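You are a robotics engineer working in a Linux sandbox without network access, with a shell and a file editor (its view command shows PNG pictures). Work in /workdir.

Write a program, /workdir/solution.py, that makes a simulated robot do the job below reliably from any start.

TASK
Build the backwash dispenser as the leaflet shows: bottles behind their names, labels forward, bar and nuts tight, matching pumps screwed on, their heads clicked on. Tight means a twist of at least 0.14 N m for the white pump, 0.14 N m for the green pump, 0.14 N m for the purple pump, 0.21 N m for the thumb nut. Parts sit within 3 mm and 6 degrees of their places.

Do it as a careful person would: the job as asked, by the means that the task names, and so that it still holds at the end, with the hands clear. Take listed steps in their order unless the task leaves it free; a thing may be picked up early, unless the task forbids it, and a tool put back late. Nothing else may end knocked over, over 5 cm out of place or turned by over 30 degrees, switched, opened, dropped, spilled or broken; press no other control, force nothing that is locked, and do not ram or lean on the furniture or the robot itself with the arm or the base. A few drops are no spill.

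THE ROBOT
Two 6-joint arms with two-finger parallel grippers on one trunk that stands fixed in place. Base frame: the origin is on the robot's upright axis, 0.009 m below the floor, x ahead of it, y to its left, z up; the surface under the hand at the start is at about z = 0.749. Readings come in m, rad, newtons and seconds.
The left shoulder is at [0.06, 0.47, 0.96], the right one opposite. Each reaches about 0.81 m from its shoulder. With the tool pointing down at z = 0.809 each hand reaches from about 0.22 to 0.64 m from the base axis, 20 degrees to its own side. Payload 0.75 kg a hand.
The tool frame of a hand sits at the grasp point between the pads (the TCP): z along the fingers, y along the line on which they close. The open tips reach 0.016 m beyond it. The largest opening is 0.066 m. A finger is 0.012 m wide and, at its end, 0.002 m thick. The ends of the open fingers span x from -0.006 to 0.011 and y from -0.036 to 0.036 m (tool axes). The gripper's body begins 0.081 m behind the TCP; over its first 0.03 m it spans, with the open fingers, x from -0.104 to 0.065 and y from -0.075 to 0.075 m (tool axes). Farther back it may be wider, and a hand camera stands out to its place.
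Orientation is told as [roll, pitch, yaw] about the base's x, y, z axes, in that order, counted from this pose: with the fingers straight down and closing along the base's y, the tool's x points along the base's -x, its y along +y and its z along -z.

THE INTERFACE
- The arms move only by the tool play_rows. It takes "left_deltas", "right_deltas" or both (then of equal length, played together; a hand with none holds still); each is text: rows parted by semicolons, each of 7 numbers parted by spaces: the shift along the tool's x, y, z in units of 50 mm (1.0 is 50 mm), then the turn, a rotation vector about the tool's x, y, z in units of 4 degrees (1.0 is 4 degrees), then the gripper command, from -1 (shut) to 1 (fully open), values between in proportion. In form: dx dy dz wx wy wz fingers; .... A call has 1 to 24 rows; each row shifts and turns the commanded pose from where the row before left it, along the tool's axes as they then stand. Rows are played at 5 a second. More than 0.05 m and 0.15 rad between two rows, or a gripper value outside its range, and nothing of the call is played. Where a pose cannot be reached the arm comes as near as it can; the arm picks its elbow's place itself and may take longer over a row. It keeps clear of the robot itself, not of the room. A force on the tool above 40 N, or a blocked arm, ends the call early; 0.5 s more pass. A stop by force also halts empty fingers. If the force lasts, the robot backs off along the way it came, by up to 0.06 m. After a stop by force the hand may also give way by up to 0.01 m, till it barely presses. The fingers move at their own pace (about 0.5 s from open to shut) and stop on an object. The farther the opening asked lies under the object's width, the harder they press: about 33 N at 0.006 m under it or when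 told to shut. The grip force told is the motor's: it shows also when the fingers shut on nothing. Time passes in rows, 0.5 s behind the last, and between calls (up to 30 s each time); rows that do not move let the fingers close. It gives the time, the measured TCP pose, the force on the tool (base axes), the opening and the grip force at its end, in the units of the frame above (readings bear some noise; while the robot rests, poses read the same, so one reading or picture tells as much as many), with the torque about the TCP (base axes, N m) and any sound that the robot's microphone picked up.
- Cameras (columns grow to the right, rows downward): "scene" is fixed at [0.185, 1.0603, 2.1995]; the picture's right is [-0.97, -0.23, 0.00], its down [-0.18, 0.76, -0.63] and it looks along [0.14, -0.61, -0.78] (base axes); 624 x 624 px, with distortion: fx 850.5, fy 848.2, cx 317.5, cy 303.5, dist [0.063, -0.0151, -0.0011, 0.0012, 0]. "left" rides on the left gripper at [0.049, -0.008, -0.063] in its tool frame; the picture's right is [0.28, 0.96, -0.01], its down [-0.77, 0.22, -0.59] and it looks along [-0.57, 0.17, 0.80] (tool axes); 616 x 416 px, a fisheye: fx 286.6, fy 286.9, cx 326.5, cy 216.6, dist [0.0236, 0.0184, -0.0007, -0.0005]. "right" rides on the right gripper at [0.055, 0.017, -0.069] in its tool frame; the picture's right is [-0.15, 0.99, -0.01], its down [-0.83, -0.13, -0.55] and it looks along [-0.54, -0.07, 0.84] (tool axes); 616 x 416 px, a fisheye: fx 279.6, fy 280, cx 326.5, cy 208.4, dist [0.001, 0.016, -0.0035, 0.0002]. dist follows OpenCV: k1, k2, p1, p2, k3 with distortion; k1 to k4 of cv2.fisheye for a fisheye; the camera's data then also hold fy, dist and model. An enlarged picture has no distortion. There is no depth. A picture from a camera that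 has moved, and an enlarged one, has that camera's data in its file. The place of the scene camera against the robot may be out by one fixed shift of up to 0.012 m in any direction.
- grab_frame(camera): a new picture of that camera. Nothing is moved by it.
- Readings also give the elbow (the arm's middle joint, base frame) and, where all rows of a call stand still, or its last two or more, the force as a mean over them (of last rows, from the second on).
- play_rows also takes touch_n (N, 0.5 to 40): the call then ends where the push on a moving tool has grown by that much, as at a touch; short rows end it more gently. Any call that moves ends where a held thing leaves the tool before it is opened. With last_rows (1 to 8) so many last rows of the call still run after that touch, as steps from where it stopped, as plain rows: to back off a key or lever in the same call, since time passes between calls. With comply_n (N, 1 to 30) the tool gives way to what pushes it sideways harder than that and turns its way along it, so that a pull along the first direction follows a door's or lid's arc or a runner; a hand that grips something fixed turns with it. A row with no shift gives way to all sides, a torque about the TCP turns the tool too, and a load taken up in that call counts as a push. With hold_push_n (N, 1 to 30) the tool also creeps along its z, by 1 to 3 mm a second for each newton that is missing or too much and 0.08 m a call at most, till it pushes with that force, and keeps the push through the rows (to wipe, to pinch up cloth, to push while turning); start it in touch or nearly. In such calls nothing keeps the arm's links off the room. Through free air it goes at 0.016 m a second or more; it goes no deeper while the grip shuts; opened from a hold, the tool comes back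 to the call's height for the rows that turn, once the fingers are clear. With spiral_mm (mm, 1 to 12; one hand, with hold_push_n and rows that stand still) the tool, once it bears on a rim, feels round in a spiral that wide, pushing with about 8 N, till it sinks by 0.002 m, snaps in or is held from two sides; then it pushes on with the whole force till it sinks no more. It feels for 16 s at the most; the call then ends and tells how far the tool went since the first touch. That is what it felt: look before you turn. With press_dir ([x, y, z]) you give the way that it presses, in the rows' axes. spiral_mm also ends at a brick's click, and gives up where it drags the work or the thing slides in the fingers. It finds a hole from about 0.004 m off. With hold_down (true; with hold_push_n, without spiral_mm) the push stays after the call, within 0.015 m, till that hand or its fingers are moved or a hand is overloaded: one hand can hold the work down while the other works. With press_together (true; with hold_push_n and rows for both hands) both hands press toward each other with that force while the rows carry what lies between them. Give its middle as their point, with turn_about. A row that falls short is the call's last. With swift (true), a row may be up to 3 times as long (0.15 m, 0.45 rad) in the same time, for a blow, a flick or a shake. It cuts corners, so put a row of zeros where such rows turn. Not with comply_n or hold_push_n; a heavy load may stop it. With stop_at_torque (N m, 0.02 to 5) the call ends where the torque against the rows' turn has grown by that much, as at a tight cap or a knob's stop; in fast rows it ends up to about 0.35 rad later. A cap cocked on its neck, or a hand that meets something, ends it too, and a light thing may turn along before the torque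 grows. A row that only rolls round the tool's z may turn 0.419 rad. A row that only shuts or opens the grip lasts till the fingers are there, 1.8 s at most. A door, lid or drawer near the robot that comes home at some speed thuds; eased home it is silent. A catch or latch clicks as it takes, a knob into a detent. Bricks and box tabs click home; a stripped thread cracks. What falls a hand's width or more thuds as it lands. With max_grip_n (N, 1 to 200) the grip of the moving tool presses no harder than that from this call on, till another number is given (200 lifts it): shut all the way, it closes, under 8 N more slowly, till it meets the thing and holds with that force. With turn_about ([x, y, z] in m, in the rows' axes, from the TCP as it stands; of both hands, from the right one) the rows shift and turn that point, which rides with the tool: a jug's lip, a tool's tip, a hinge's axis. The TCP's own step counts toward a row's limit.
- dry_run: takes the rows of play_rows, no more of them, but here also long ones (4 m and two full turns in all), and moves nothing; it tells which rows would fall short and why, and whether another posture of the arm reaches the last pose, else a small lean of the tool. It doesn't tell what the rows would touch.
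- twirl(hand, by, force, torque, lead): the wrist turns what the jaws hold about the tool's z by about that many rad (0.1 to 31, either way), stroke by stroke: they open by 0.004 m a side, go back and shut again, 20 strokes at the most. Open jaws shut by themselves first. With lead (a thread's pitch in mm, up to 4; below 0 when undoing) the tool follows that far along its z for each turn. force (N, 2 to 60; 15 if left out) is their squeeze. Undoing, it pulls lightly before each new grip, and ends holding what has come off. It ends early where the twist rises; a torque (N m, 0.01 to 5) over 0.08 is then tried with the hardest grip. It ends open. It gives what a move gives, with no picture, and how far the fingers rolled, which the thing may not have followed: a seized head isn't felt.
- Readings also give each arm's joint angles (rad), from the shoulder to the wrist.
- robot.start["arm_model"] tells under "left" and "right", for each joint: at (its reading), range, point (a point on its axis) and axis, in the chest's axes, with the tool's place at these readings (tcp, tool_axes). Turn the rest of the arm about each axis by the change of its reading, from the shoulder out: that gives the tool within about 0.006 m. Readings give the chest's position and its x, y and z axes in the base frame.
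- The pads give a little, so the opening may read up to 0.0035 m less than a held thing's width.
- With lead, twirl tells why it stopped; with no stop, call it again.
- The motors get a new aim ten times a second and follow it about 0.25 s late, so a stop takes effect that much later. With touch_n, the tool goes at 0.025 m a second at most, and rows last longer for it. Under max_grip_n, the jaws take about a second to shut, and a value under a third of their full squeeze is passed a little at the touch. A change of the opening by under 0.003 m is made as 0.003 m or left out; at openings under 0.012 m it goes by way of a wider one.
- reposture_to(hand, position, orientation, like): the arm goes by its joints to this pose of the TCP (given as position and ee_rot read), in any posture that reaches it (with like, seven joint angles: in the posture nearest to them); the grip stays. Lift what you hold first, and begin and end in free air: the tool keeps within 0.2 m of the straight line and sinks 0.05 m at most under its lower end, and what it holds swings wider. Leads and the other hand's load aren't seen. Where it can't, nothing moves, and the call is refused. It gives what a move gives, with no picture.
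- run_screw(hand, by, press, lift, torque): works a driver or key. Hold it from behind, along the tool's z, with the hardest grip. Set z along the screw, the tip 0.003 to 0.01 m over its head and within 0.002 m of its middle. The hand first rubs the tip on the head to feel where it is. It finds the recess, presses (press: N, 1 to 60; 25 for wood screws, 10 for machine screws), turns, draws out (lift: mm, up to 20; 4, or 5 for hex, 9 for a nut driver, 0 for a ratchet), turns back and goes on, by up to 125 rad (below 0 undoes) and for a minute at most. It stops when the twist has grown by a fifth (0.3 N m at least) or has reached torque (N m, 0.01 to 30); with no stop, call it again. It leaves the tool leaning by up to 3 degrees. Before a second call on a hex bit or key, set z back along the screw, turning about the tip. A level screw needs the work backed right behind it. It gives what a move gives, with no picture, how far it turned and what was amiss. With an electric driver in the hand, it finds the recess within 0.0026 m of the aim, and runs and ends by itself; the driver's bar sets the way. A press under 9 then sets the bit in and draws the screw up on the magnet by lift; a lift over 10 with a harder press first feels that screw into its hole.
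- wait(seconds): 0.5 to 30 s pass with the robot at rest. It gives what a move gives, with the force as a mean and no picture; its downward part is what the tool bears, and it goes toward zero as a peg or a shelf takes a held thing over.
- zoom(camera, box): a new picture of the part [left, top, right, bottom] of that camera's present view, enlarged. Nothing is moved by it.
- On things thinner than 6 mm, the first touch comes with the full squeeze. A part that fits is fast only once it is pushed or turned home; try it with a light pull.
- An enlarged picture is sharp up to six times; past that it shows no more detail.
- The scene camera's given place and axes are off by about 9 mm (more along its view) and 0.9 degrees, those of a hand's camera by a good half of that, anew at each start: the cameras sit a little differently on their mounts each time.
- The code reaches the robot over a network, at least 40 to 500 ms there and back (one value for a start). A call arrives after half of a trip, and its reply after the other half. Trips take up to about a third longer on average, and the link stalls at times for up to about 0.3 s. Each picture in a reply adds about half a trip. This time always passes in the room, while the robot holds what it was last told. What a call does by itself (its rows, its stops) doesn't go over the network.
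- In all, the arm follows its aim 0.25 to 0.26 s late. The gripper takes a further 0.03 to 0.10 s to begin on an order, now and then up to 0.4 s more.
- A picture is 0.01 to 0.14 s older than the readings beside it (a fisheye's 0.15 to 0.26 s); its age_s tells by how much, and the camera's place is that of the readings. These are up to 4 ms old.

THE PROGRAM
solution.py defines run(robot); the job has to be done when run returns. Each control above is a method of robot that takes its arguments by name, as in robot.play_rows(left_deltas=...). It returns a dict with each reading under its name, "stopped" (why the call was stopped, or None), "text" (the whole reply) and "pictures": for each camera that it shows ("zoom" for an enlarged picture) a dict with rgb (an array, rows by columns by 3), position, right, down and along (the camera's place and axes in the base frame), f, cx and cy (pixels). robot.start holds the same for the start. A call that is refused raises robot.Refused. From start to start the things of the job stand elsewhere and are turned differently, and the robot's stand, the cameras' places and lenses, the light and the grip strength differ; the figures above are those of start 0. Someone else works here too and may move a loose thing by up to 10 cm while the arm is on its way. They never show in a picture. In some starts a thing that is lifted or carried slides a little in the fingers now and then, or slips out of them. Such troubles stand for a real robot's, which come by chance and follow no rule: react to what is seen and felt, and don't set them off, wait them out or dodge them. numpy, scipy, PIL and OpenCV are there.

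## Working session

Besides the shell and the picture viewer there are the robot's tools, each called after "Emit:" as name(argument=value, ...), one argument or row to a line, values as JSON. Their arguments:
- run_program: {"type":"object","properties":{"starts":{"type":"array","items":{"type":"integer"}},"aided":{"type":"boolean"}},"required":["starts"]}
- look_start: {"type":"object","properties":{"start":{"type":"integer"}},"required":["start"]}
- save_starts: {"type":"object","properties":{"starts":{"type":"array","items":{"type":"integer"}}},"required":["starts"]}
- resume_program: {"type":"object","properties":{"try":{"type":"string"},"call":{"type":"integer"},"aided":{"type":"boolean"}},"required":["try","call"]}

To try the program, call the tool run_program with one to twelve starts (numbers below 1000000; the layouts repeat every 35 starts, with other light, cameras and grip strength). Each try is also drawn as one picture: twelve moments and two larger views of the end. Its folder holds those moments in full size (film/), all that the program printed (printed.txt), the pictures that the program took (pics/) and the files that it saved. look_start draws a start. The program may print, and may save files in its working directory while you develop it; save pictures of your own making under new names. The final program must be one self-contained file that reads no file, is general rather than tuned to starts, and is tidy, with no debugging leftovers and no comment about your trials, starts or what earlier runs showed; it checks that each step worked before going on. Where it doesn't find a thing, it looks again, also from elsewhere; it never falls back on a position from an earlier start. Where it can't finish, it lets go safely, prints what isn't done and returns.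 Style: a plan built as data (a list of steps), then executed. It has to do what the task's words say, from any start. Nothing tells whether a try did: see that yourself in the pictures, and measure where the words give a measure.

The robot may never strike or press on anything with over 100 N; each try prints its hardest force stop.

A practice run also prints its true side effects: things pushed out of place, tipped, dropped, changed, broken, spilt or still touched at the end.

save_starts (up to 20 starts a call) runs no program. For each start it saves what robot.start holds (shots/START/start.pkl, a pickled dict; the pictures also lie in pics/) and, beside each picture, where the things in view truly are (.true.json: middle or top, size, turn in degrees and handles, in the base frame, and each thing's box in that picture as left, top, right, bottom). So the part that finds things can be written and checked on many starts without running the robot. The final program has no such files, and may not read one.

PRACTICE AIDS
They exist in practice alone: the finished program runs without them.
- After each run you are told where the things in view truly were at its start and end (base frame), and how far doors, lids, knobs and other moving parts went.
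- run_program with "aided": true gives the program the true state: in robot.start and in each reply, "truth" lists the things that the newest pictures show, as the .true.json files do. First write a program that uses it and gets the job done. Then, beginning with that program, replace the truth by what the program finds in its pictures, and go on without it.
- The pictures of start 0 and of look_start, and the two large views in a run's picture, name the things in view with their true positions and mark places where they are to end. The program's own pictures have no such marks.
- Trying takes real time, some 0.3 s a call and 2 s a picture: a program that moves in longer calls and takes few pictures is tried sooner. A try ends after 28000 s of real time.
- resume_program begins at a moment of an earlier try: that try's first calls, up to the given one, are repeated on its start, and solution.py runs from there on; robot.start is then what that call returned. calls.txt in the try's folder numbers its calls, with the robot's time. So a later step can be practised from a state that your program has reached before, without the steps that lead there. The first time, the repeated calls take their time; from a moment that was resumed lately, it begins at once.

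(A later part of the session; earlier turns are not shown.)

```bash
cd /workdir && ls && wc -l src/* dev/* && cat build.sh && cat src/f_bench.py
```

```text
__pycache__
build.sh
cache
dev
ed.py
exp
lg
mont.py
pics
runs
shots
slides.py
solution.py
src
start0
sumlog.py
tools_truth.py
v
   178 src/a_base.py
   367 src/b_arm.py
   141 src/c_calib.py
   210 src/d_model.py
   164 src/e_fit.py
   340 src/f_bench.py
   344 src/g_plan.py
   172 src/h_rig.py
   318 src/i_moves.py
   177 src/j_job.py
    77 dev/common.py
    26 dev/drop.py
    17 dev/e1.py
    11 dev/e2.py
    15 dev/e3.py
   165 dev/log.py
    16 dev/ring.py
    36 dev/slip.py
    24 dev/survey.py
  2798 total
#!/bin/bash
# usage: build.sh [dev files...]
cd /workdir; cat src/[a-z]_*.py "$@" > solution.py; python3 -m py_compile solution.py && wc -l solution.py


# ---------------------------------------------------------------- what stands on the table

GREENNESS = {"white": 0.0, "green": 0.16, "purple": -0.22}
PAINTED_RING = {"bottle": (17, 86), "pump": (9, 11), "head": (7, 13)}  # radius and height of a ring inside it, mm
BORNE_OUT = 0.42  # the least share of a thing's edges that has to show


def greenness(points, views, things):
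    """How much greener than grey the points look, or None where no view shows them."""
    values = [sample(view.log, view.project(points))[view.sees(points, things)] @ [-0.5, 1, -0.5] for view in views]
    values = np.concatenate(values)
    return np.median(values) if len(values) else None


def colour_of(thing, views, others):
    if thing.kind not in PAINTED_RING:
        return None
    ring = Shape().circle(0, *PAINTED_RING[thing.kind], 12).points
    value = greenness(thing.outer(ring), views, others) or 0.0
    return min(GREENNESS, key=lambda colour: abs(GREENNESS[colour] - value))


TINTS = np.float32([[1 / 3, 1 / 3, 1 / 3], [-0.5, 1, -0.5], [1, 0, -1]]).T  # brighter, greener, redder
PAINTS = {"white": (0.35, 0.01, 0.075), "green": (-0.05, 0.19, 0.08), "purple": (-0.35, -0.26, -0.18)}  # than the table


class Stain:
    """For each cell of the room over the table, how surely the views show a paint there that no known thing explains."""

    CELL = 0.004
    CELLS = (170, 360, 44)

    def __init__(self, bench, views, colour):
        self.corner = np.array([0.15, -0.72, bench.height - self.CELL])
        self.cells = np.zeros(self.CELLS, np.float32)
        table = bench.places(0.02)
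        for view in views:
            votes = self.votes(view, colour, table[view.sees(table, bench.things)], bench.things)
            votes /= sum(norm(other.eye - view.eye) < 0.001 for other in views) ** 0.3
            for level in range(1, self.CELLS[2]):
                corner = self.corner + UP * level * self.CELL
                self.cells[..., level] += view.from_above(votes, corner, self.CELL, self.CELLS[:2])
        self.cells = np.clip(self.cells / 3, -1, 1)

    @staticmethod
    def votes(view, colour, table, things):
        def likeness(paint):
            return np.exp(-0.5 * np.sum(((tint - paint) / ([0.18, 0.02, 0.025] + 0.22 * np.abs(paint))) ** 2, -1))

        if len(table) < 20:
            return np.zeros(view.free.shape, np.float32)
        tint = (view.log - np.median(sample(view.log, view.project(table)), 0)) @ TINTS
        painted = likeness(PAINTS[colour])
        painted /= painted + likeness(np.zeros(3)) + 0.01
        covered, explained = np.zeros((2, *painted.shape), np.uint8)
        for thing in things:
            for hull in thing.shape.hulls:
                for mask in [covered] + [explained] * (thing.colour == colour or thing.kind in ("leaflet", "pump")):
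                    cv2.fillConvexPoly(mask, cv2.convexHull(view.project(thing.outer(hull)).astype(np.int32)), 1)
        return np.float32(view.free * (painted * (1 - explained) - (1 - painted) * (1.5 - 1.3 * covered)))

    def at(self, points):
        return ndimage.map_coordinates(self.cells, np.moveaxis(points - self.corner, -1, 0) / self.CELL, order=1, cval=-1)

    def blots(self, radius, count):
        """The middles of the strongest blots of about that radius."""
        blurred = ndimage.gaussian_filter(np.maximum(self.cells, 0) ** 2, 0.6 * radius / self.CELL, mode="constant")
        peaks = np.argwhere((blurred == ndimage.maximum_filter(blurred, 9)) & (blurred > 0.03))
        return self.corner + self.CELL * peaks[np.argsort(-blurred[tuple(peaks.T)])[:count]]

    def poses(self, points, middle, count):
        """Poses, each unlike the others, that lay the points into the blot at middle."""
        chance, centre = np.random.default_rng(0), np.median(points, 0)
        poses, merits = np.array([frame(middle)] * 300), np.full(300, -np.inf)
        for scatter in np.geomspace(3, 0.04, 60):
            trials = poses.copy()
            trials[:, :3, :3] @= Rotation.from_rotvec(chance.normal(0, scatter, (300, 3))).as_matrix()
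            trials[:, :3, 3] += chance.normal(0, 0.02 * min(scatter, 0.3), (300, 3))
            found = self.at(carried(trials, points - centre)).mean(1)
            poses[found > merits], merits = trials[found > merits], np.maximum(found, merits)
        poses = poses[np.argsort(-merits)] @ frame(-centre)
        return poses[np.sort(np.unique(np.round(5 * poses[:, :3, 2]), axis=0, return_index=True)[1])[:count]]


LABEL = np.stack(np.meshgrid(np.arange(-16, 17), -26, np.arange(46, 76)), -1)[0] / 1000


def bottle_side(bottle, side):
    """Points where a label would be on that side of the bottle, counted from the front, and the side's normal."""
    turn = rot_z(side * np.pi / 2)
    return bottle.outer(LABEL.reshape(-1, 3) @ turn.T), -bottle.pose[:3, :3] @ turn[:, 1]


def lettering(bottle, views, others):
    """How much print shows on each side of a bottle. NaN for a side not seen."""
    amounts = np.full(4, np.nan)
    for side in range(4):
        points, normal = bottle_side(bottle, side)
        readings = []
        for view in views:
            way = view.eye - points.mean(0)
            detail = view.f * (way @ normal) / (way @ way)
            seen = view.sees(points, others) if detail > 250 and unit(way) @ normal > 0.15 else [False]
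            if np.mean(seen) > 0.7:
                patch = sample(view.log, view.project(points)).mean(-1).reshape(LABEL.shape[:2])
                fine = np.abs(patch - cv2.GaussianBlur(patch, (0, 0), 2.5)).ravel()
                readings.append((detail, np.percentile(fine[seen], 65)))
        if readings:
            amounts[side] = np.median([amount for _, amount in sorted(readings)[-3:]])
    return amounts


def face_label_forward(bottle, views, others):
    """Turn the bottle's frame so that its front is the labelled side. False if the views leave that open."""
    amounts = lettering(bottle, views, others)
    side = np.argmax(np.nan_to_num(amounts, nan=0.016))
    known = amounts[side] > 0.016 or np.isnan(amounts).sum() == 1
    if known:
        bottle.pose = bottle.pose @ frame(axes=rot_z(side * np.pi / 2))
    return known


def face_spout_forward(head, views, others):
    """Turn the head's frame to where the spout shows, between two edges, if that is clearly not at its front."""
    spout = Shape()
    for side in (-1, 1):
        spout.line([0, -14, 16.7], [0, -28, 16.7], 10, 2.9 * side)

    def clearness(pose):
        trial, total = Thing("spout", pose, head.size, spout), 0.0
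        for view in views:
            points = trial.outer(spout.edges(trial.inner(view.eye)))
            seen, pixels = view.sees(points, others).reshape(2, -1).all(0), view.project(points)
            reach = 2 + int(0.0005 * view.f / norm(view.eye - head.place))
            clear = nearest_edges(view, pixels, unit(pixels - np.roll(pixels, 10, 0)), reach)[1].reshape(2, -1)
            paint = sample(view.log, view.project(np.vstack([head.outer([0, 0, 0.018]), points.reshape(2, -1, 3).mean(0)])))
            total += np.sum(seen * clear.min(0) / (1 + norm(paint[1:] - paint[0]) ** 2))
        return total

    views = [view for view in views if view.sees(head.outer(head.shape.points)).any()]
    best = max((head.pose @ frame(axes=rot_z(yaw)) for yaw in np.arange(0, 2 * np.pi, 0.06)), key=clearness)
    if clearness(best) > 1.2 * clearness(head.pose) + 1:
        head.pose = best


def name_plates(base, side):
    """Points on the three name plates, were they on that side (-1: front, 1: back) of the base."""
    return np.array([base.outer(np.array([[slot * PITCH + x, side * 36.1, z] for x in range(-28, 29, 4)
                                          for z in (18, 22, 26)]) / 1000) for slot in (-1, 0, 1)])


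def colours_of_names(base, side, views, things):
    """The colours of the name plates on that side of the base, along its x. None if none show there."""
    values = [greenness(plate, views, things) for plate in name_plates(base, side)]
    if None in values or np.diff(np.sort(values)).min() < 0.06:
        return None
    return [sorted(GREENNESS, key=GREENNESS.get)[rank] for rank in np.argsort(np.argsort(values))]


class Bench:
    """The table and all that is known to stand on it."""

    def __init__(self):
        self.height, self.size = 0.74, 1.0
        self.edges = np.zeros((0, 3))  # a place (x, y, 1) times a row is its distance in from an edge of the table
        robot = Shape().box([-600, -130, 812], [600, 360, 842]).rod(-470, 70, 842, 1000).rod(470, 70, 842, 1000)
        self.fixtures = {"robot": Thing("robot", frame([0.06, 0, 0], rot_z(np.pi / 2)), shape=robot)}
        self.parts = [Thing(kind) for kind in ("base", "bar", "stud", "stud", "nut", "nut")]
        self.parts += [Thing(kind, colour=colour) for kind in PAINTED_RING for colour in GREENNESS]
        self.base = self.one("base")
        for part in self.parts[1:]:
            host = {"pump": "bottle", "head": "pump"}.get(part.kind)
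            part.host = self.one(host, part.colour) if host else self.base
        for stud, nut, along in zip(self.all("stud"), self.all("nut"), (-POST, POST)):
            stud.along, stud.mounted, nut.host = along, True, stud
        self.missing = [part for part in self.parts if not part.mounted]

    @property
    def things(self):
        unplaced = self.missing + (self.riders(self.base) if self.base in self.missing else [])
        return [*self.fixtures.values(), *(part for part in self.parts if part not in unplaced)]

    def all(self, kind):
        return [part for part in self.parts if part.kind == kind]

    def one(self, kind, colour=None):
        return next(part for part in self.all(kind) if part.colour == colour)

    def but(self, *things):
        return [thing for thing in self.things if thing not in things]

    def riders(self, thing):
        """All that is mounted on the thing, or on what is mounted on it."""
        direct = [part for part in self.parts if part.mounted and part.host is thing]
        return direct + [rider for part in direct for rider in self.riders(part)]

    def move(self, thing, pose):
        for rider in self.riders(thing):
            rider.pose = pose @ inverse(thing.pose) @ rider.pose
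        thing.pose = pose

    def refit(self, thing, views, spread, guesses=(), least=BORNE_OUT):
        """Fit the thing to the views, from its pose or from the guesses. False, and no change, if they don't show it."""
        trials = [Thing(thing.kind, pose, thing.size) for pose in guesses or [thing.pose]]
        supports = [fit(trial, views, spread, self.but(thing)) for trial in trials]
        seen = max(supports) > least
        if seen:
            self.move(thing, trials[np.argmax(supports)].pose)
        return seen

    def in_from_edge(self, points):
        return np.min(points[..., :2] @ self.edges[:, :2].T + self.edges[:, 2], -1, initial=1.0)

    def places(self, spacing):
        """A grid of places on the table."""
        grid = np.stack(np.meshgrid(np.arange(0.27, 0.63, spacing), np.arange(-0.55, 0.56, spacing), self.height), -1)
        return grid[self.in_from_edge(grid) > 0.01]

    def has_room_for(self, thing):
        core = thing.outer([[0, 0, 0.01]])
        return self.in_from_edge(core)[0] > -0.02 and all(other.distance(core)[0] > 0.006 for other in self.things)

    def search(self, overhead, kind, stance):
        """What may be things of a kind that rest in that stance, clear of the known things, and how well each shows."""
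        spread = leeway(0.003, 0.003, 0.04) if tilt_of(stance) < 0.1 else leeway(0.003, 0.001, 0.08, 0.02)
        if self.base.pose is None:
            spread = leeway(0.008, 0.008, 0.04, size=0.05)
        poses = overhead.candidates(kind, shifted(stance, UP * self.height), self.size)
        trials = filter(self.has_room_for, (Thing(kind, pose, self.size) for pose in poses))
        for thing in itertools.islice(trials, 3 if kind in ("base", "bar") else 20):
            if fit(thing, overhead.views, spread, self.things) > 0.5 * BORNE_OUT:
                if kind == "head":
                    face_spout_forward(thing, overhead.views, self.things)
                support = fit(thing, overhead.views, 0.3 * spread, self.things)
                thing.colour = colour_of(thing, overhead.views, self.things)
                yield support, thing

    def stances(self, kind):
        """How the missing things of a kind may rest. One that was seen before may have fallen since."""
        parts = [part for part in self.missing if part.kind == kind]
        if parts:
            yield frame(UP * KINDS[kind].waits_at * self.size / 1000)
        if any(part.pose is not None for part in parts):
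            yield from (resting(kind, self.size, *fall) for fall in KINDS[kind].falls)

    def find_missing(self, overhead, strictness):
        """The base comes first. Where several kinds of thing would fit in one place, the best seen wins."""
        for kinds in (["base"], KINDS):
            sightings = [sighting for kind in kinds for stance in self.stances(kind)
                         for sighting in self.search(overhead, kind, stance)]
            for support, found in sorted(sightings, key=lambda sighting: -sighting[0]):
                wanted = [part for part in self.missing if (part.kind, part.colour) == (found.kind, found.colour)]
                if wanted and support > strictness * KINDS[found.kind].shows and self.has_room_for(found):
                    self.enter(wanted[0], found)
            if self.base in self.missing:
                return

    def confirm(self, views, strictness):
        """See which loose parts are still about where they were last seen."""
        for part in self.parts:
            if part.pose is not None and not part.mounted and not part.is_over_seat:
                least = strictness * KINDS[part.kind].shows if part in self.missing else BORNE_OUT
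                spread = leeway(0.008, 0.001, 0.05) if part is self.base else leeway(0.002, 0.001, 0.02)
                self.missing = [other for other in self.missing if other is not part]
                if not self.refit(part, views, spread, least=least):
                    self.lose(part)

    def lose(self, *parts):
        """Note that these parts have to be looked for. One that is fast on the base is wherever the base is."""
        for part in (self.base if part.engaged else part for part in parts):
            if part not in self.missing:
                part.mounted = False
                self.missing.append(part)

    def enter(self, part, found):
        """Note where a part was found. The first sight of some parts also tells of what they stand on."""
        first_sight = part.pose is None
        if first_sight:
            part.pose, part.size = found.pose, found.size
        if first_sight and part is self.base:
            self.height, self.size = part.place[2], part.size
            for stud in self.all("stud"):
                stud.pose, stud.size = stud.seat, part.size
        if first_sight and part.kind == "bar":
            self.fixtures["rest"] = Thing("rest", part.at(0, 0, -12), self.size, Shape().rod(0, 58, 0, 10))
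        if "stand" not in self.fixtures and all(pump.pose is not None for pump in self.all("pump")):
            feet = np.array([pump.at(0, 0, -100)[:3, 3] for pump in self.all("pump")])
            shape = Shape().box([-95, -22, 0], [95, 22, 99]).box([-95, -30, 0], [95, 30, 8])
            self.fixtures["stand"] = Thing("stand", frame(feet.mean(0), rot_z(bearing(feet[0] - feet[1]))), self.size, shape)
        if part is self.base and part.pose[:, 0] @ found.pose[:, 0] < 0:
            found.pose = found.pose @ frame(axes=rot_z(np.pi))
        self.move(part, found.pose)
        self.missing.remove(part)
        part.label_found = False

    def find_leaflet(self, points):
        """The leaflet bears most of the feature points: it is the slab that they span."""
        points = points[(points[:, 2] > self.height + 0.02) & (norm(points[:, :2]) < 1.2)]
        near = np.ones(len(points), bool)
        for limit in (0.1, 0.03, 0.01, 0.005):
            middle = np.median(points[near], 0)
            axes = np.linalg.svd(unit(points[near] - middle), full_matrices=False)[2]
            near = np.abs((points - middle) @ axes[2]) < limit
        normal = axes[2] * -np.sign(axes[2, 0])
        across = unit(np.cross(UP, normal))
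        pose = frame(middle, np.c_[across, np.cross(normal, across), normal])
        low, high = np.percentile(apply(inverse(pose), points[near]) * 1000, [0.5, 99.5], axis=0)
        blank = max(25, 420 - (high - low)[0])
        self.fixtures["leaflet"] = Thing("leaflet", pose, shape=Shape().box(low - [blank, 200, 120], high + [blank, 25, 0]))

    def find_edges(self, overhead):
        """The near edge and the sides of the table: the clearest long lines that have all things behind them."""
        edges = overhead.edges(self.height) * (overhead.places[..., 0] > 0.2)  # not the robot's own plate
        feet = np.array([thing.place for thing in self.parts])

        def clearest(angles, span):
            lines = [(angle, offset) for angle in angles
                     for offset in np.min(feet @ heading(angle)) - np.arange(0.02, 0.45, 0.002)]
            middle = np.array([0.45, 0.0, 0.0])
            places = np.array([middle + (offset - middle @ heading(angle)) * heading(angle)
                               + np.linspace(-span, span, 100)[:, None] * heading(angle + np.pi / 2) for angle, offset in lines])
            cells = (places[..., :2] - Overhead.CORNER)[..., ::-1] / Overhead.CELL
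            along = np.float32(np.pad((edges * -np.exp(-2j * np.mean(angles))).real, ((0, 1), (1, 1))))
            angle, offset = lines[np.argmax(sample(along, cells + [1, 0]).mean(1))]
            self.edges = np.vstack([self.edges, [np.cos(angle), np.sin(angle), -offset]])
            return angle

        inward = clearest(np.arange(-0.25, 0.25, 0.004), 0.5)
        for side in (-1, 1):
            clearest(inward + side * np.pi / 2 + np.array([-0.01, 0, 0.01]), 0.2)

    def lean(self):
        """The turn about the table's middle that makes it level, going by the feet of the things on it."""
        feet = np.array([thing.at(0, 0, -KINDS[thing.kind].waits_at)[:3, 3] for thing in self.parts
                         if thing.kind in ("base", "bottle", "pump", "head", "nut")])
        middle = feet.mean(0)
        slope = np.linalg.lstsq((feet - middle)[:, :2], (feet - middle)[:, 2], rcond=None)[0]
        return frame(middle, rot([-slope[1], slope[0], 0])) @ frame(-middle), middle[2]
```

```bash
cd /workdir && cat src/j_job.py
```

```text
# ---------------------------------------------------------------- the steps

def find_parts(rig):
    points, views = calibrate(rig.arms, rig.scene)
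    rig.bench.find_leaflet(points)
    overhead = rig.survey()
    rig.level(views + rig.views)
    rig.bench.find_edges(overhead)
    rig.views = views + rig.views


def read_label(rig, bottle):
    """Find the bottle's labelled side, going round to look at sides that haven't shown yet."""
    if not rig.views:
        rig.survey()
    others = rig.bench.but(bottle)
    for side in range(5):
        bottle.label_found = face_label_forward(bottle, rig.views, others)
        if bottle.label_found:
            return
        if side < 4 and np.isnan(lettering(bottle, rig.views, others)[side]):
            rig.views += filter(None, [rig.face_view(*bottle_side(bottle, side))])
    raise Setback(f"the label of the {bottle} doesn't show", bottle)


def read_labels(rig):
    for bottle in rig.bench.all("bottle"):
        if not bottle.label_found and not bottle.is_over_seat:
            read_label(rig, bottle)


def bring_base(rig):
    for _ in range(8):
        pulls, in_the_way, ghosts = plan_pulls(rig, rig.chance)
        for thing in sorted(in_the_way, key=lambda thing: rig.nearest_arm(thing.place).distance(thing.place)):
            leg = staging_leg(rig, thing, ghosts[-1].at(0, 0, 12 if thing.kind == "bottle" else 110), ghosts)
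            if not leg.arm:
                raise Failed(f"there is no room for the {thing}")
            carry(rig, thing, leg)
        if not pulls:
            return
        tow(rig, pulls[0])
    raise Failed("the base won't come within reach")


def read_names(rig):
    """Find the side of the base that bears the names, and with them each bottle's pocket."""
    bench, base = rig.bench, rig.bench.base
    for side in sorted((-1, 1), key=lambda side: side * base.pose[0, 1]):
        view = rig.face_view(name_plates(base, side).reshape(-1, 3), side * base.pose[:3, 1])
        colours = view and colours_of_names(base, side, [view], bench.things)
        if colours:
            break
    else:
        raise Setback("the names don't show", base)
    if side > 0:
        base.pose = base.pose @ frame(axes=rot_z(np.pi))
        for stud in bench.all("stud"):
            stud.along = -stud.along
    for slot, colour in zip((side, 0, -side), colours):
        bench.one("bottle", colour).along = slot * PITCH


def stand_bottle(rig, colour):
    carry_in(rig, rig.bench.one("bottle", colour))


def lay_bar(rig):
    carry_in(rig, rig.bench.one("bar"))


def fit_nut(rig, number):
    nut = rig.bench.all("nut")[number]
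    carry_in(rig, nut)
    screw_down(rig, nut, 0.21)


def fit_pump(rig, colour):
    pump = rig.bench.one("pump", colour)
    carry_in(rig, pump)
    screw_down(rig, pump, 0.14)


def fit_head(rig, colour):
    head = rig.bench.one("head", colour)
    head.host.pose = frame(head.host.place, rig.bench.base.pose[:3, :3])
    carry_in(rig, head)
    press_home(rig, head)
    aim_spout(rig, head)


def find_at_seat(rig, thing):
    """Look whether a lost thing sits in or on its seat."""
    arm, descent = rig.nearest_arm(thing.place), descent_of(thing)
    top = thing.seat[:3, 3] + UP * (descent.mouth + GRIPS[thing.kind].height * thing.size / 1000)
    arm.set_opening(FULL_OPENING)
    rig.travel(arm, arm.drawn_in(plumb_grip(arm, top + UP * 0.045, 0)))
    views, found = [arm.camera.look_at(Thing(thing.kind, thing.seat, thing.size), 0.03)], []
    for height in np.arange(0, descent.mouth + 0.005, 0.005):
        trial = Thing(thing.kind, frame(thing.seat[:3, 3] + UP * height, upright(thing.pose)[:3, :3]), thing.size)
        found.append((fit(trial, views, leeway(0.003, 0.002, 0.05, 0.05), rig.bench.things), trial))
    support, trial = max(found, key=lambda entry: entry[0])
    if support > 1.2 * BORNE_OUT:
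        rig.bench.enter(thing, trial)
        thing.mounted = is_seated(rig, arm, thing, descent.loose + 0.003)


def recover(rig):
    """Empty the hands, find what is lost, and stand up what has fallen."""
    bench = rig.bench
    for arm in rig.arms:
        if arm.held:
            set_down(rig, arm, arm.taken_from)
        elif arm.fingers == -1:
            let_go(arm)
    if any(part.pose is None for part in bench.parts):
        return
    for thing in [thing for thing in bench.missing if thing.is_over_seat]:
        find_at_seat(rig, thing)
    if bench.missing:
        rig.survey()
    for thing in bench.parts:
        if thing.has_fallen:
            stand_up(rig, thing)
    read_labels(rig)


Step = namedtuple("Step", "text action arguments", defaults=[()])
PLAN = [
    Step("find the parts", find_parts),
    Step("find the bottles' labels", read_labels),
    Step("bring the base within reach", bring_base),
    Step("read the names on the base", read_names),
    *(Step(f"stand the {colour} bottle behind its name", stand_bottle, (colour,)) for colour in GREENNESS),
    Step("lay the locking bar on", lay_bar),
    *(Step(f"screw thumb nut {number + 1} tight", fit_nut, (number,)) for number in range(2)),
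    *(Step(f"screw the {colour} pump tight", fit_pump, (colour,)) for colour in GREENNESS),
    *(Step(f"click the {colour} head on", fit_head, (colour,)) for colour in GREENNESS),
]


def carry_out(rig, step):
    """Do the step. After a setback, put things in order and try again."""
    for attempt in range(8):
        try:
            if attempt:
                recover(rig)
            return step.action(rig, *step.arguments)
        except Setback as setback:
            print(f"While trying to {step.text}: {setback}.")
            rig.bench.lose(*setback.lost)
    raise Failed("too many tries went wrong")


def withdraw(rig, arm):
    """Put down what the hand holds, and take it out of the way."""
    if arm.held:
        with contextlib.suppress(Failed):
            set_down(rig, arm, arm.taken_from)
    with contextlib.suppress(Failed):
        if arm.fingers == -1:
            let_go(arm)
        rig.park(arm)


def run(robot):
    rig = Rig(robot)
    for number, step in enumerate(PLAN):
        try:
            carry_out(rig, step)
        except (Failed, robot.Refused) as trouble:
            print(f"Stopped: {trouble}. Not done: " + "; ".join(step.text for step in PLAN[number:]))
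            break
    for arm in sorted(rig.arms, key=lambda arm: arm.fingers):
        withdraw(rig, arm)
```

```bash
cd /workdir && cat exp/t1.py | head -60; cat src/h_rig.py
```

```text
exec(open('/workdir/exp/sv.py').read())
_s=Bench.search
def s2(self,o,k,w):
    r=list(_s(self,o,k,w)); S.extend(r); return r
Bench.search=s2
for n in LAY[int(sys.argv[1])::2]:
    views,T,P=load(n); views=views[-14:]; S=[]
    B=Bench(); B.find_leaflet(P); t=time.time(); B.find_missing(Overhead(views),1); TT=tthings(T)
    true=lambda f:any(t.kind==f.kind and norm(t.place-f.place)<.02 for t in TT.values())
    print(n,[str(m) for m in B.missing],all(true(p) for p in B.parts if p.kind!='stud'),' '.join('%s %.2f'%(k,min(s for s,f in S if f.kind==k and true(f))) for k in KINDS if k!='stud'),'FALSE',['%s %.2f'%(f.kind,s) for s,f in S if not true(f)])


# ---------------------------------------------------------------- moving about and looking

# ahead, to the arm's own side, lean
SURVEY_STOPS = [(0.30, 0.45, -0.15), (0.52, 0.44, 0.1), (0.47, 0.18, 0.1), (0.31, 0.12, -0.15)]
# shift of the hand to its own side, its yaw, how far to the sides the scene camera looks
SURVEY_VARIANTS = [(0.0, 0.0, 0.33), (-0.1, -0.6, 0.38), (0.06, 0.6, 0.43)]


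class Rig:
    """The robot and what it knows of the table."""

    def __init__(self, robot):
        self.arms = [Arm(robot, hand) for hand in HANDS]
        self.scene = Camera(robot, "scene")
        self.bench = Bench()
        self.views = []  # of the last survey, for as long as nothing has been put elsewhere
        self.variants = itertools.cycle(SURVEY_VARIANTS)
        self.chance = np.random.default_rng(0)

    def nearest_arm(self, point):
        return min(self.arms, key=lambda arm: arm.distance(point))

    def route(self, arm, goal):
        """The postures on the lowest way to goal that leaves room round the hand and its load."""
        balls, things = hand_balls(arm.width), self.bench.but(arm.held)
        if arm.held:
            load = apply(arm.hold, arm.held.shape.edges(np.ones(3))[::3] * arm.held.size)
            balls = np.vstack([balls, np.insert(load, 3, 0.0, 1)])

        def shortfall(postures):
            poses = np.array([arm.pose_at(q) for a, b in zip([arm.q] + postures, postures)
                              for q in np.linspace(a, b, int(norm((b - a) * [25, 25, 20, 10, 10, 6])) + 2)])
            room, places = clearance(poses, balls, things, self.bench.height), poses[:, :3, 3]
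            near_ends = np.minimum(*(room[end] + 0.2 * norm(places - places[end]) for end in (0, -1)))
            return np.max(np.minimum(0.03, near_ends - 0.003) - room)

        routes = [[goal]]
        for stretch, height in itertools.product((0.58, 0.47), self.bench.height + np.arange(0.1, 0.36, 0.04)):
            routes.append([arm.drawn_in(shifted(pose, UP * max(height - pose[2, 3], 0)), stretch)
                           for pose in (arm.pose, goal)] + [goal])
        least, best = np.inf, None
        for poses in routes:
            postures = [arm.solve(pose) for pose in poses]
            if all(posture is not None for posture in postures) and (lack := shortfall(postures)) < least - 0.002:
                least, best = lack, postures
            if least <= 0:
                break
        if best is None:
            raise Setback("the place is out of reach")
        return best

    def go(self, arm, goal):
        for _ in range(3):
            if all(arm.swing([posture]) for posture in self.route(arm, goal) if norm(posture - arm.q) > 0.02):
                return
        raise Setback("the arm was stopped on its way")

    def park(self, arm):
        if norm(gap(arm.pose, arm.rest)[:3]) > 0.03:
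            self.go(arm, arm.rest)

    def travel(self, arm, goal):
        """Put the other arm away, then take this one to goal."""
        self.park(self.arms[arm is self.arms[0]])
        self.go(arm, goal)

    def approach(self, arm, goal):
        """Travel to a goal close over something. A long move can end a centimetre off, so it ends higher up."""
        self.travel(arm, arm.drawn_in(shifted(goal, UP * 0.02), 0.585))
        arm.glide(arm.drawn_in(goal, 0.59))

    def survey(self):
        """Look over the whole table, from other places each time, until all parts are found."""
        bench = self.bench
        for strictness, (shift, yaw, sweep) in zip((1.0, 0.95, 0.9, 0.8), self.variants):
            self.views = []
            for arm in self.arms:
                side = SIDE[arm.hand]
                for ahead, aside, lean in SURVEY_STOPS:
                    self.travel(arm, arm.drawn_in(tool_pose([ahead, side * (aside + shift), 1.03], side * yaw, lean)))
                    self.views.append(arm.camera.wide())
            self.park(self.arms[-1])
            self.views += [self.scene.look([x, y, bench.height + 0.04] + STAR * [0.17, 0.2, 0.05])
                           for x in (0.34, 0.56) for y in (-sweep, 0, sweep)]
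            if bench.base.pose is not None:
                bench.confirm(self.views, strictness)
            overhead = Overhead(self.views)
            bench.find_missing(overhead, strictness)
            if not bench.missing:
                return overhead
        raise Failed(f"the {bench.missing[0]} is nowhere to be seen")

    def level(self, views):
        """Tip the frame that the calibration gave until the table is level in it."""
        turn, self.bench.height = self.bench.lean()
        for arm in self.arms:
            origin = frame(arm.chain.points[0])
            arm.errors[12:] = gap(origin, turn @ arm.foot() @ origin)[:5]
        self.scene.errors = gap(self.scene.told, turn @ self.scene.pose)
        for thing in self.bench.things:
            thing.pose = turn @ thing.pose if thing.kind == "leaflet" else frame(apply(turn, thing.place), thing.pose[:3, :3])
        for view in views:
            view.place()

    def face_view(self, points, normal):
        """A view of points on an upright face, from the best place that a hand can get to. None if there is none."""
        count, middle, options = 6000, points.mean(0), []
        for arm in self.arms:
            poses = self.chance.choice(ATTITUDES.reshape(-1, 4, 4), count)
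            in_picture = unit(self.chance.uniform([-0.25, -0.5, 1], [0.25, -0.25, 1], (count, 3)))
            sight = np.einsum("nij,nj->ni", poses[:, :3, :3], in_picture @ arm.mount[:3, :3].T)
            distance = self.chance.uniform(0.2, 0.35, count)
            poses[:, :3, 3] = middle - sight * distance[:, None] - poses[:, :3, :3] @ arm.mount[:3, 3]
            merit = np.minimum(-sight @ normal, 0.6) - 0.05 * arm.strain(poses) - distance
            usable = np.isfinite(merit) & (-sight @ normal > 0.16) & (poses[:, 0, 3] > 0.2)
            poses, merit = poses[usable], merit[usable]
            free = clearance(poses, hand_balls(arm.width), self.bench.things, self.bench.height) > 0.035
            options += zip(merit[free], itertools.repeat(arm), poses[free])
        for _, arm, pose in sorted(options, key=lambda option: -option[0])[:300]:
            if arm.camera.preview(pose).sees(points, self.bench.things).mean() > 0.9 and arm.solve(pose) is not None:
                self.travel(arm, pose)
                return arm.camera.look(middle + 1.3 * (points - middle))
        return None

    def lookout(self, arm, pose, thing):
        """A pose to one side of the given one from which much of the thing shows, past the hand's load."""
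        back, others = unit(pose[:3, 0] * [1, 1, 0]), self.bench.but(arm.held)

        def merit(option):
            view = arm.camera.preview(option)
            shift = option[:3, 3] - pose[:3, 3]
            shown = view.sees(thing.outer(thing.shape.edges(view.eye)), others).mean()
            return 0.4 * np.log(shown + 0.02) + 5 * min(abs(np.cross(back, shift)[2]), 0.035) - 2 * norm(shift)

        return max((arm.drawn_in(shifted(pose, behind * back + aside * side * np.cross(UP, back)))
                    for behind in (0, 0.03, 0.07, 0.11) for aside in (0.04, 0.08, 0.12) for side in (-1, 1)), key=merit)

    def spot(self, arm, thing, spread):
        """Look at the thing from where the hand is, and fit it. False if it isn't there."""
        views = [arm.camera.look_at(thing, 0.02 if thing.kind == "head" else 0.004 + 2.5 * spread[0, 0])]
        if thing.kind == "head" and self.bench.refit(thing, views, spread):
            face_spout_forward(thing, views, self.bench.but(thing))
            spread = spread * [0.3, 0.3, 0.3, 1, 1, 1, 1]
        return self.bench.refit(thing, views, spread)

    def spot_base(self, arm):
        """See where the base has got to, after it was pulled or twisted."""
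        bench = self.bench
        views = [arm.camera.wide(), self.scene.look_at(bench.base, 0.05)]
        guesses = [bench.base.at(x, y, 0) for x in (-20, 0, 20) for y in (-15, 0, 15)]
        return bench.refit(bench.base, views, leeway(0.007, 0.001, 0.05), guesses) \
            and bench.refit(bench.base, views, leeway(0.002, 0.0003, 0.012))

    def see_hold(self, arm):
        """See how the held thing lies in the fingers. False if it can't be made out."""
        thing = arm.held
        thing.pose = arm.pose @ arm.hold
        view = arm.camera.look_at(thing, 0.008)
        view.carried = []
        axes, pads = arm.pose[:3, :3], apply(arm.pose, [PAD, 0, TIP / 2])
        spread = np.zeros((7, 7))
        spread[:3, :3], spread[3:6, 3:6] = axes * [0.0015, 0.0005, 0.0015], axes * [0.008, 0.03, 0.03]
        spread[:3, 3:6] = -skew(thing.place - pads) @ spread[3:6, 3:6]
        seen = any(self.bench.refit(thing, [view], share * spread) for share in (1, 3, 6))
        arm.hold = inverse(arm.pose) @ thing.pose
        return seen

    def check_hold(self, arm):
        if not self.see_hold(arm):
            raise Setback(f"the {arm.held} doesn't lie in the fingers as it should")
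```

```bash
cd /workdir && cat src/i_moves.py
```

```text
# ---------------------------------------------------------------- taking and putting

def upright(pose):
    return frame(pose[:3, 3], rot_z(yaw_of(pose)))


def reach_down(arm, goal, mouth=0.012, play=0.0012):
    """From above, bring the open fingers down round a thing. Gives how far short of goal they stay."""
    tips = np.array([PAD, 0, TIP])
    arm.step(shifted(goal, UP * 0.022))
    return arm.lower(tips, apply(goal, tips), mouth, play)


def let_go(arm):
    """Open the fingers as wide as they were before, and rise clear."""
    if arm.held:
        arm.held.pose, arm.held = arm.pose @ arm.hold, None
    arm.set_opening(arm.last_opening)
    arm.glide(shifted(arm.pose, UP * (HOVER + 0.005)))


def grasp(arm, thing):
    if abs(arm.set_opening(0) - grip_for(thing).width * thing.size / 1000) > 0.004:
        let_go(arm)
        raise Setback(f"the fingers missed the {thing}", thing)


def off_table(bench, thing, grip):
    """The tool's pose for a grip on the thing, raised as far as it takes to keep the finger tips off the table."""
    tool, table = thing.pose @ grip, thing.bottom if thing.bottom < bench.height + 0.005 else bench.height
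    return shifted(tool, UP * max(table - apply(tool, FINGER[:2])[:, 2].min(), 0))


def pick(rig, thing, leg):
    arm = leg.arm
    arm.set_opening(opening_for(thing))
    rig.approach(arm, shifted(thing.pose @ leg.grip, UP * HOVER))
    if not rig.spot(arm, thing, leeway(0.003, 0.001, 0.03)):
        raise Setback(f"the {thing} is not where it was", thing)
    if reach_down(arm, off_table(rig.bench, thing, leg.grip)) > 0.004:
        let_go(arm)
        raise Setback(f"the fingers don't get round the {thing}", thing)
    grasp(arm, thing)
    arm.held, arm.hold, arm.taken_from, thing.mounted = thing, inverse(arm.pose) @ thing.pose, thing.pose, False
    arm.hold[1, 3] -= apply(arm.hold, leg.grip[2, 3] * UP)[1]  # the fingers centre it
    rig.views = []
    arm.glide(shifted(arm.pose, UP * lift_of(thing)))
    rig.check_hold(arm)


def set_down(rig, arm, goal):
    """Put the held thing down at goal."""
    thing = arm.held
    thing.pose = arm.pose @ arm.hold
    if thing.is_over_seat:
        arm.glide(shifted(arm.pose, UP * lift_of(thing)))
    thing.pose = goal
    rig.travel(arm, arm.drawn_in(shifted(goal @ inverse(arm.hold), UP * (lift_of(thing) + 0.005))))
    rig.see_hold(arm)
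    thing.pose, key = goal, arm.hold[:3, 3]
    tool = off_table(rig.bench, thing, inverse(arm.hold))
    arm.glide(shifted(tool, UP * 0.022))
    if arm.lower(key, apply(tool, key) - 0.001 * UP, 0.0, 0.003) > 0.009 and goal is not arm.taken_from:
        arm.glide(shifted(arm.pose, UP * HOVER))
        raise Setback(f"something is in the way of the {thing}", rig.bench.base)
    let_go(arm)
    thing.pose = nudged(goal, gap(goal, thing.pose) * [1, 1, 0, 0, 0, 1])
    if not rig.spot(arm, thing, leeway(0.003, 0.001, 0.04)):
        raise Setback(f"the {thing} didn't stay where it was put", thing)


def hover_over_seat(rig, arm, turn):
    """Bring the held thing over its seat, measuring the host from two places and the thing in the fingers."""
    thing, host, bench = arm.held, arm.held.host, rig.bench

    def over(height):
        return shifted(thing.seat @ turn @ inverse(arm.hold), UP * height)

    rig.travel(arm, rig.lookout(arm, over(seat_rise(thing) + 0.015), host))
    first = arm.camera.look_at(host, 0.009)
    if not bench.refit(host, [first], leeway(0.002, 0.001, 0.005)):
        raise Setback(f"the {host} is not where it was", bench.base)
    rig.check_hold(arm)
    arm.glide(over(seat_rise(thing)))
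    arm.glide(over(descent_of(thing).mouth + 0.028))
    second = arm.camera.look_at(host, 0.007)
    bench.refit(host, [first, second], leeway(0.001, 0.0015, 0.005, 0.004 * (host.kind == "bottle")))
    bench.refit(host, [second], leeway(0.0005, 0.0003, 0.002))
    rig.check_hold(arm)


def seat_offset(thing):
    """The twist from the thing's seat to the thing, turns that make no difference left out."""
    period = 2 * np.pi / len(alike_turns(thing))
    yaw = yaw_of(thing.pose) - yaw_of(thing.seat)
    return gap(thing.seat @ frame(axes=rot_z(yaw - wrap(yaw, period) * (period > 1))), thing.pose)


TRIES = [(0, 0), (0, 0), (-1.3, 0), (1.3, 0), (0, 1.3), (0, -1.3), (-2.5, 0), (2.5, 0)]  # mm, tool's x and y


def insert(rig, arm, turn):
    """Lower the held thing into its seat. Where it is held up at the mouth, measure anew and try again."""
    thing, host, (_, mouth, caught, loose) = arm.held, arm.held.host, descent_of(arm.held)
    aim = loose - 0.001
    hover_over_seat(rig, arm, turn)
    for offset in TRIES:
        seat = shifted(thing.seat @ turn, upright(arm.pose)[:3, :2] @ offset / 1000)
        arm.step(shifted(seat @ inverse(arm.hold), UP * (mouth + 0.017)))
        height = aim + arm.lower(arm.hold[:3, 3], seat[:3, 3] + UP * aim, mouth - aim, 0.0005)
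        if height < caught:
            return let_go(arm)
        arm.glide(shifted(arm.pose, UP * 0.028))
        if abs(height - mouth) < 0.003:  # the touch tells the mouth's height better than the pictures did
            rig.bench.move(host, shifted(host.pose, UP * (height - mouth)))
        rig.spot(arm, host, leeway(0.0012, 0.0001, 0.003))
        rig.check_hold(arm)
    raise Setback(f"the {thing} won't go in", rig.bench.base)


def is_seated(rig, arm, thing, height):
    """Look whether the thing sits squarely in its seat, at most that high over it."""
    if thing.host.kind != "stud":
        rig.spot(arm, thing.host, leeway(0.001, 0.0005, 0.003))
    if not rig.spot(arm, thing, leeway(0.0012, 0.003, 0.03, 0.02)):
        return False
    off = seat_offset(thing)
    return norm(off[:2]) < 0.0045 and off[2] < height and norm(off[3:5]) < (0.2 if thing.kind == "head" else 0.06)


def check_caught(rig, arm, thing):
    if not is_seated(rig, arm, thing, descent_of(thing).loose + 0.004):
        raise Setback(f"the {thing} doesn't sit right", thing)
    thing.mounted = True


def carry(rig, thing, leg):
    """Take the thing to the leg's goal, which is its seat or a place on the table."""
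    turn = inverse(thing.seat) @ leg.goal
    pick(rig, thing, leg)
    if norm(turn[:3, 3]) < 0.001:
        insert(rig, leg.arm, turn)
        check_caught(rig, leg.arm, thing)
    else:
        set_down(rig, leg.arm, leg.goal)


def stand_up(rig, thing):
    for _ in range(5):
        carry(rig, thing, righting_leg(rig, thing))
        if not thing.has_fallen:
            return
    raise Failed(f"the {thing} won't stand up")


def carry_in(rig, thing):
    """Take the thing to its seat, by way of a place on the table where one grip doesn't serve."""
    for _ in range(4):
        if thing.mounted:
            return
        leg = direct_leg(rig, thing, thing.seat)
        if leg.cost > 2 and thing.kind != "pump":
            detour = staging_leg(rig, thing, thing.seat)
            leg = detour if detour.cost + 1.5 < leg.cost else leg
        if np.isfinite(leg.cost):
            carry(rig, thing, leg)
    raise Failed(f"no grip takes the {thing} to its seat")


# ---------------------------------------------------------------- screwing, pressing, towing

STROKE = 4.75  # rad
WRIST_FRICTION = 0.06  # N m


def plumb_grip(arm, point, roll):
    """The tool upright with its tips round point, the wrist rolled that far from its middle."""
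    return tool_pose(point + UP * TIP, arm.outward(point) - roll)


def roll(arm, angle, pace=0.3, **options):
    count = int(abs(angle) / pace) + 1
    return arm.play([frame(axes=rot_z(angle / count))] * count, **options)


def twist_up(arm, torque):
    """Turn on in small steps until the wrist feels the torque or the fingers slip. Gives the most that it felt."""
    felt, most = [0.0], 0.0
    while most < torque and felt[-1] > most - 0.1 and len(felt) < 13 and roll(arm, 0.03):
        felt.append(arm.reply[arm.hand + "_wrist_torque"][2] - WRIST_FRICTION)
        most = max(most, np.mean(felt[-2:]))
    return most


def is_home(rig, arm, thing, slack):
    """Look from two sides, by rolling the upright hand, whether the thing is right down in its seat."""
    views = [arm.camera.look_at(thing, 0.02)]
    roll(arm, 1.6 * np.sign(SIDE[arm.hand] * arm.q[5]), 0.41)
    views.append(arm.camera.look_at(thing, 0.02))
    rig.bench.refit(thing.host, views, leeway(0.0015, 0.0005, 0.003))
    thing.pose = shifted(thing.pose, -0.7 * seat_offset(thing)[:3])
    return rig.bench.refit(thing, views, leeway(0.002, 0.0025, 0.03, 0.02)) and seat_offset(thing)[2] < slack


def screw_down(rig, thing, torque):
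    """Turn the thing clockwise, stroke by stroke, until it is down and takes the torque."""
    arm, opening = rig.nearest_arm(thing.place), opening_for(thing)
    arm.set_opening(opening)
    rig.approach(arm, plumb_grip(arm, thing.place + UP * HOVER, -2.75))
    check_caught(rig, arm, thing)
    tips, low = np.array([0, 0, TIP]), np.append(thing.place[:2], thing.seat[2, 3] + 0.0035)
    arm.step(plumb_grip(arm, low + UP * 0.025, -2.75))
    arm.lower(tips, low + UP * 0.002, 0.012, 0.001)
    for _ in range(16):
        grasp(arm, thing)
        thing.engaged = True
        tight = not roll(arm, STROKE, 0.2, stop_at_torque=0.12) and twist_up(arm, torque + 0.05) >= torque
        if tight:
            break
        arm.set_opening(opening)
        roll(arm, -wrap(yaw_of(plumb_grip(arm, low, -2.75)) - yaw_of(arm.pose) - 3) - 3, 0.41)
        for _ in range(4):
            off = low - apply(arm.pose, tips)
            if norm(off * [1, 1, 0.35]) > 0.0008:
                arm.nudge(tips, 0.8 * off)
    let_go(arm)
    rig.spot_base(arm)
    if not (tight and is_home(rig, arm, thing, 0.003)):
        raise Setback(f"the {thing} isn't screwed down", thing)


def across_spout(arm, head, height):
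    """The tool upright with its tips that high over the head's foot, a finger on either side of the spout."""
    return plumb_grip(arm, head.place + UP * height, wrap(arm.outward(head.place) - yaw_of(head.pose) - np.pi / 2, np.pi))


def press_home(rig, head):
    """Press on the head with the finger tips until it has snapped down."""
    arm, tips = rig.nearest_arm(head.place), np.array([PAD, 0, TIP])
    rig.approach(arm, across_spout(arm, head, HOVER + 0.01))
    check_caught(rig, arm, head)
    top = head.at(0, 0, 21)[:3, 3]
    arm.set_opening(0.013)
    arm.lower(tips, top, 0.0, 0.0008)
    for _ in range(25):
        if not arm.nudge(tips, np.append(0.6 * (top - apply(arm.pose, tips))[:2], -0.004)) or arm.force[2] > 30:
            break
    arm.glide(across_spout(arm, head, 0.055))
    arm.glide(across_spout(arm, head, 0.04))
    arm.set_opening(opening_for(head))
    if not is_home(rig, arm, head, 0.0018):
        raise Setback(f"the {head} isn't clicked on")
    head.engaged = True


def aim_spout(rig, head):
    """Turn the head on its stem until its spout points forward."""
    arm = rig.nearest_arm(head.place)
    for _ in range(4):
        if abs(seat_offset(head)[5]) < 0.04:
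            return
        rig.approach(arm, across_spout(arm, head, HOVER + 0.01))
        check_caught(rig, arm, head)
        if abs(seat_offset(head)[5]) < 0.06:
            return
        reach_down(arm, across_spout(arm, head, 0.009), play=0.0005)
        grasp(arm, head)
        goal = yaw_of(arm.pose) - seat_offset(head)[5]
        for _ in range(8):
            if abs(left := wrap(yaw_of(arm.pose) - goal)) > 0.01:
                roll(arm, left)
        let_go(arm)
        head.pose = frame(head.place, head.seat[:3, :3])
        check_caught(rig, arm, head)
    raise Setback(f"the {head} won't point forward")


def tow(rig, pull):
    """Draw the base along by one of its posts."""
    bench, base = rig.bench, rig.bench.base
    posts = base.outer([[-POST / 1000, 0, 0.09], [POST / 1000, 0, 0.09]])
    shift = np.append(pull.goal - pull.start, 0)
    grips = ATTITUDES @ frame([-PAD, 0, 0.012])
    way = np.array([frame(posts[pull.end] + offset) for offset in
                    (0.07 * UP, *np.linspace(0, shift, 5), shift + 0.07 * UP)])[:, None, None] @ grips
    room = clearance(way, hand_balls(0.04), bench.but(base, *bench.riders(base)), bench.height).min(0)
    outward = np.array([heading(yaw) for yaw in YAWS]) @ unit(shift)
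    costs = np.array([arm.strain(way[1:-1]).max(0) for arm in rig.arms]) + LEANS[:, None] ** 2 \
        + 100 * np.maximum(0.02 - room, 0) + 20 * np.maximum(outward - 0.1, 0) + 12 * outward ** 2 + 20 * np.maximum(LEANS - 0.7, 0)[:, None]
    if not np.isfinite(costs.min()):
        raise Setback("no grip serves to draw the base")
    hand, lean, yaw = np.unravel_index(costs.argmin(), costs.shape)
    arm, post = rig.arms[hand], base.inner(posts[pull.end])
    arm.set_opening(0.04)
    rig.travel(arm, arm.drawn_in(way[0, lean, yaw]))
    if not rig.spot(arm, base, leeway(0.003, 0.001, 0.01)):
        raise Setback("the base is not where it was", base)
    grip = frame(base.outer(post)) @ grips[lean, yaw]
    arm.glide(shifted(grip, UP * 0.03))
    reach_down(arm, grip)
    if arm.set_opening(0) < 0.008:
        raise Setback("the fingers missed the post", base)
    start = arm.pose
    for _ in range(int(norm(shift) / 0.015) + 8):
        left = gap(arm.pose, shifted(start, shift))
        if arm.width < 0.004 or norm(left[:2]) < 0.003:
            break
        stride = np.clip((28 - norm(arm.force[:2])) / 1000, 0, min(0.02, norm(left[:2])))
        lift = np.clip((arm.force[2] + 8) / 2000, -0.003, 0.008 + left[2])  # the base jams if it is pressed down
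        arm.slide(np.append(stride * unit(left[:2]), lift), pace=0.006)
    moved = gap(start, arm.pose)[None, :2]
    bench.move(base, base_between(base, towed(posts[None, :, :2], np.array([pull.end]), moved)[0, -1]).pose)
    arm.set_opening(0.04)
    arm.glide(arm.drawn_in(shifted(arm.pose, UP * 0.085)))
    if not rig.spot_base(arm):
        raise Setback("the base didn't follow the pull", base)
```

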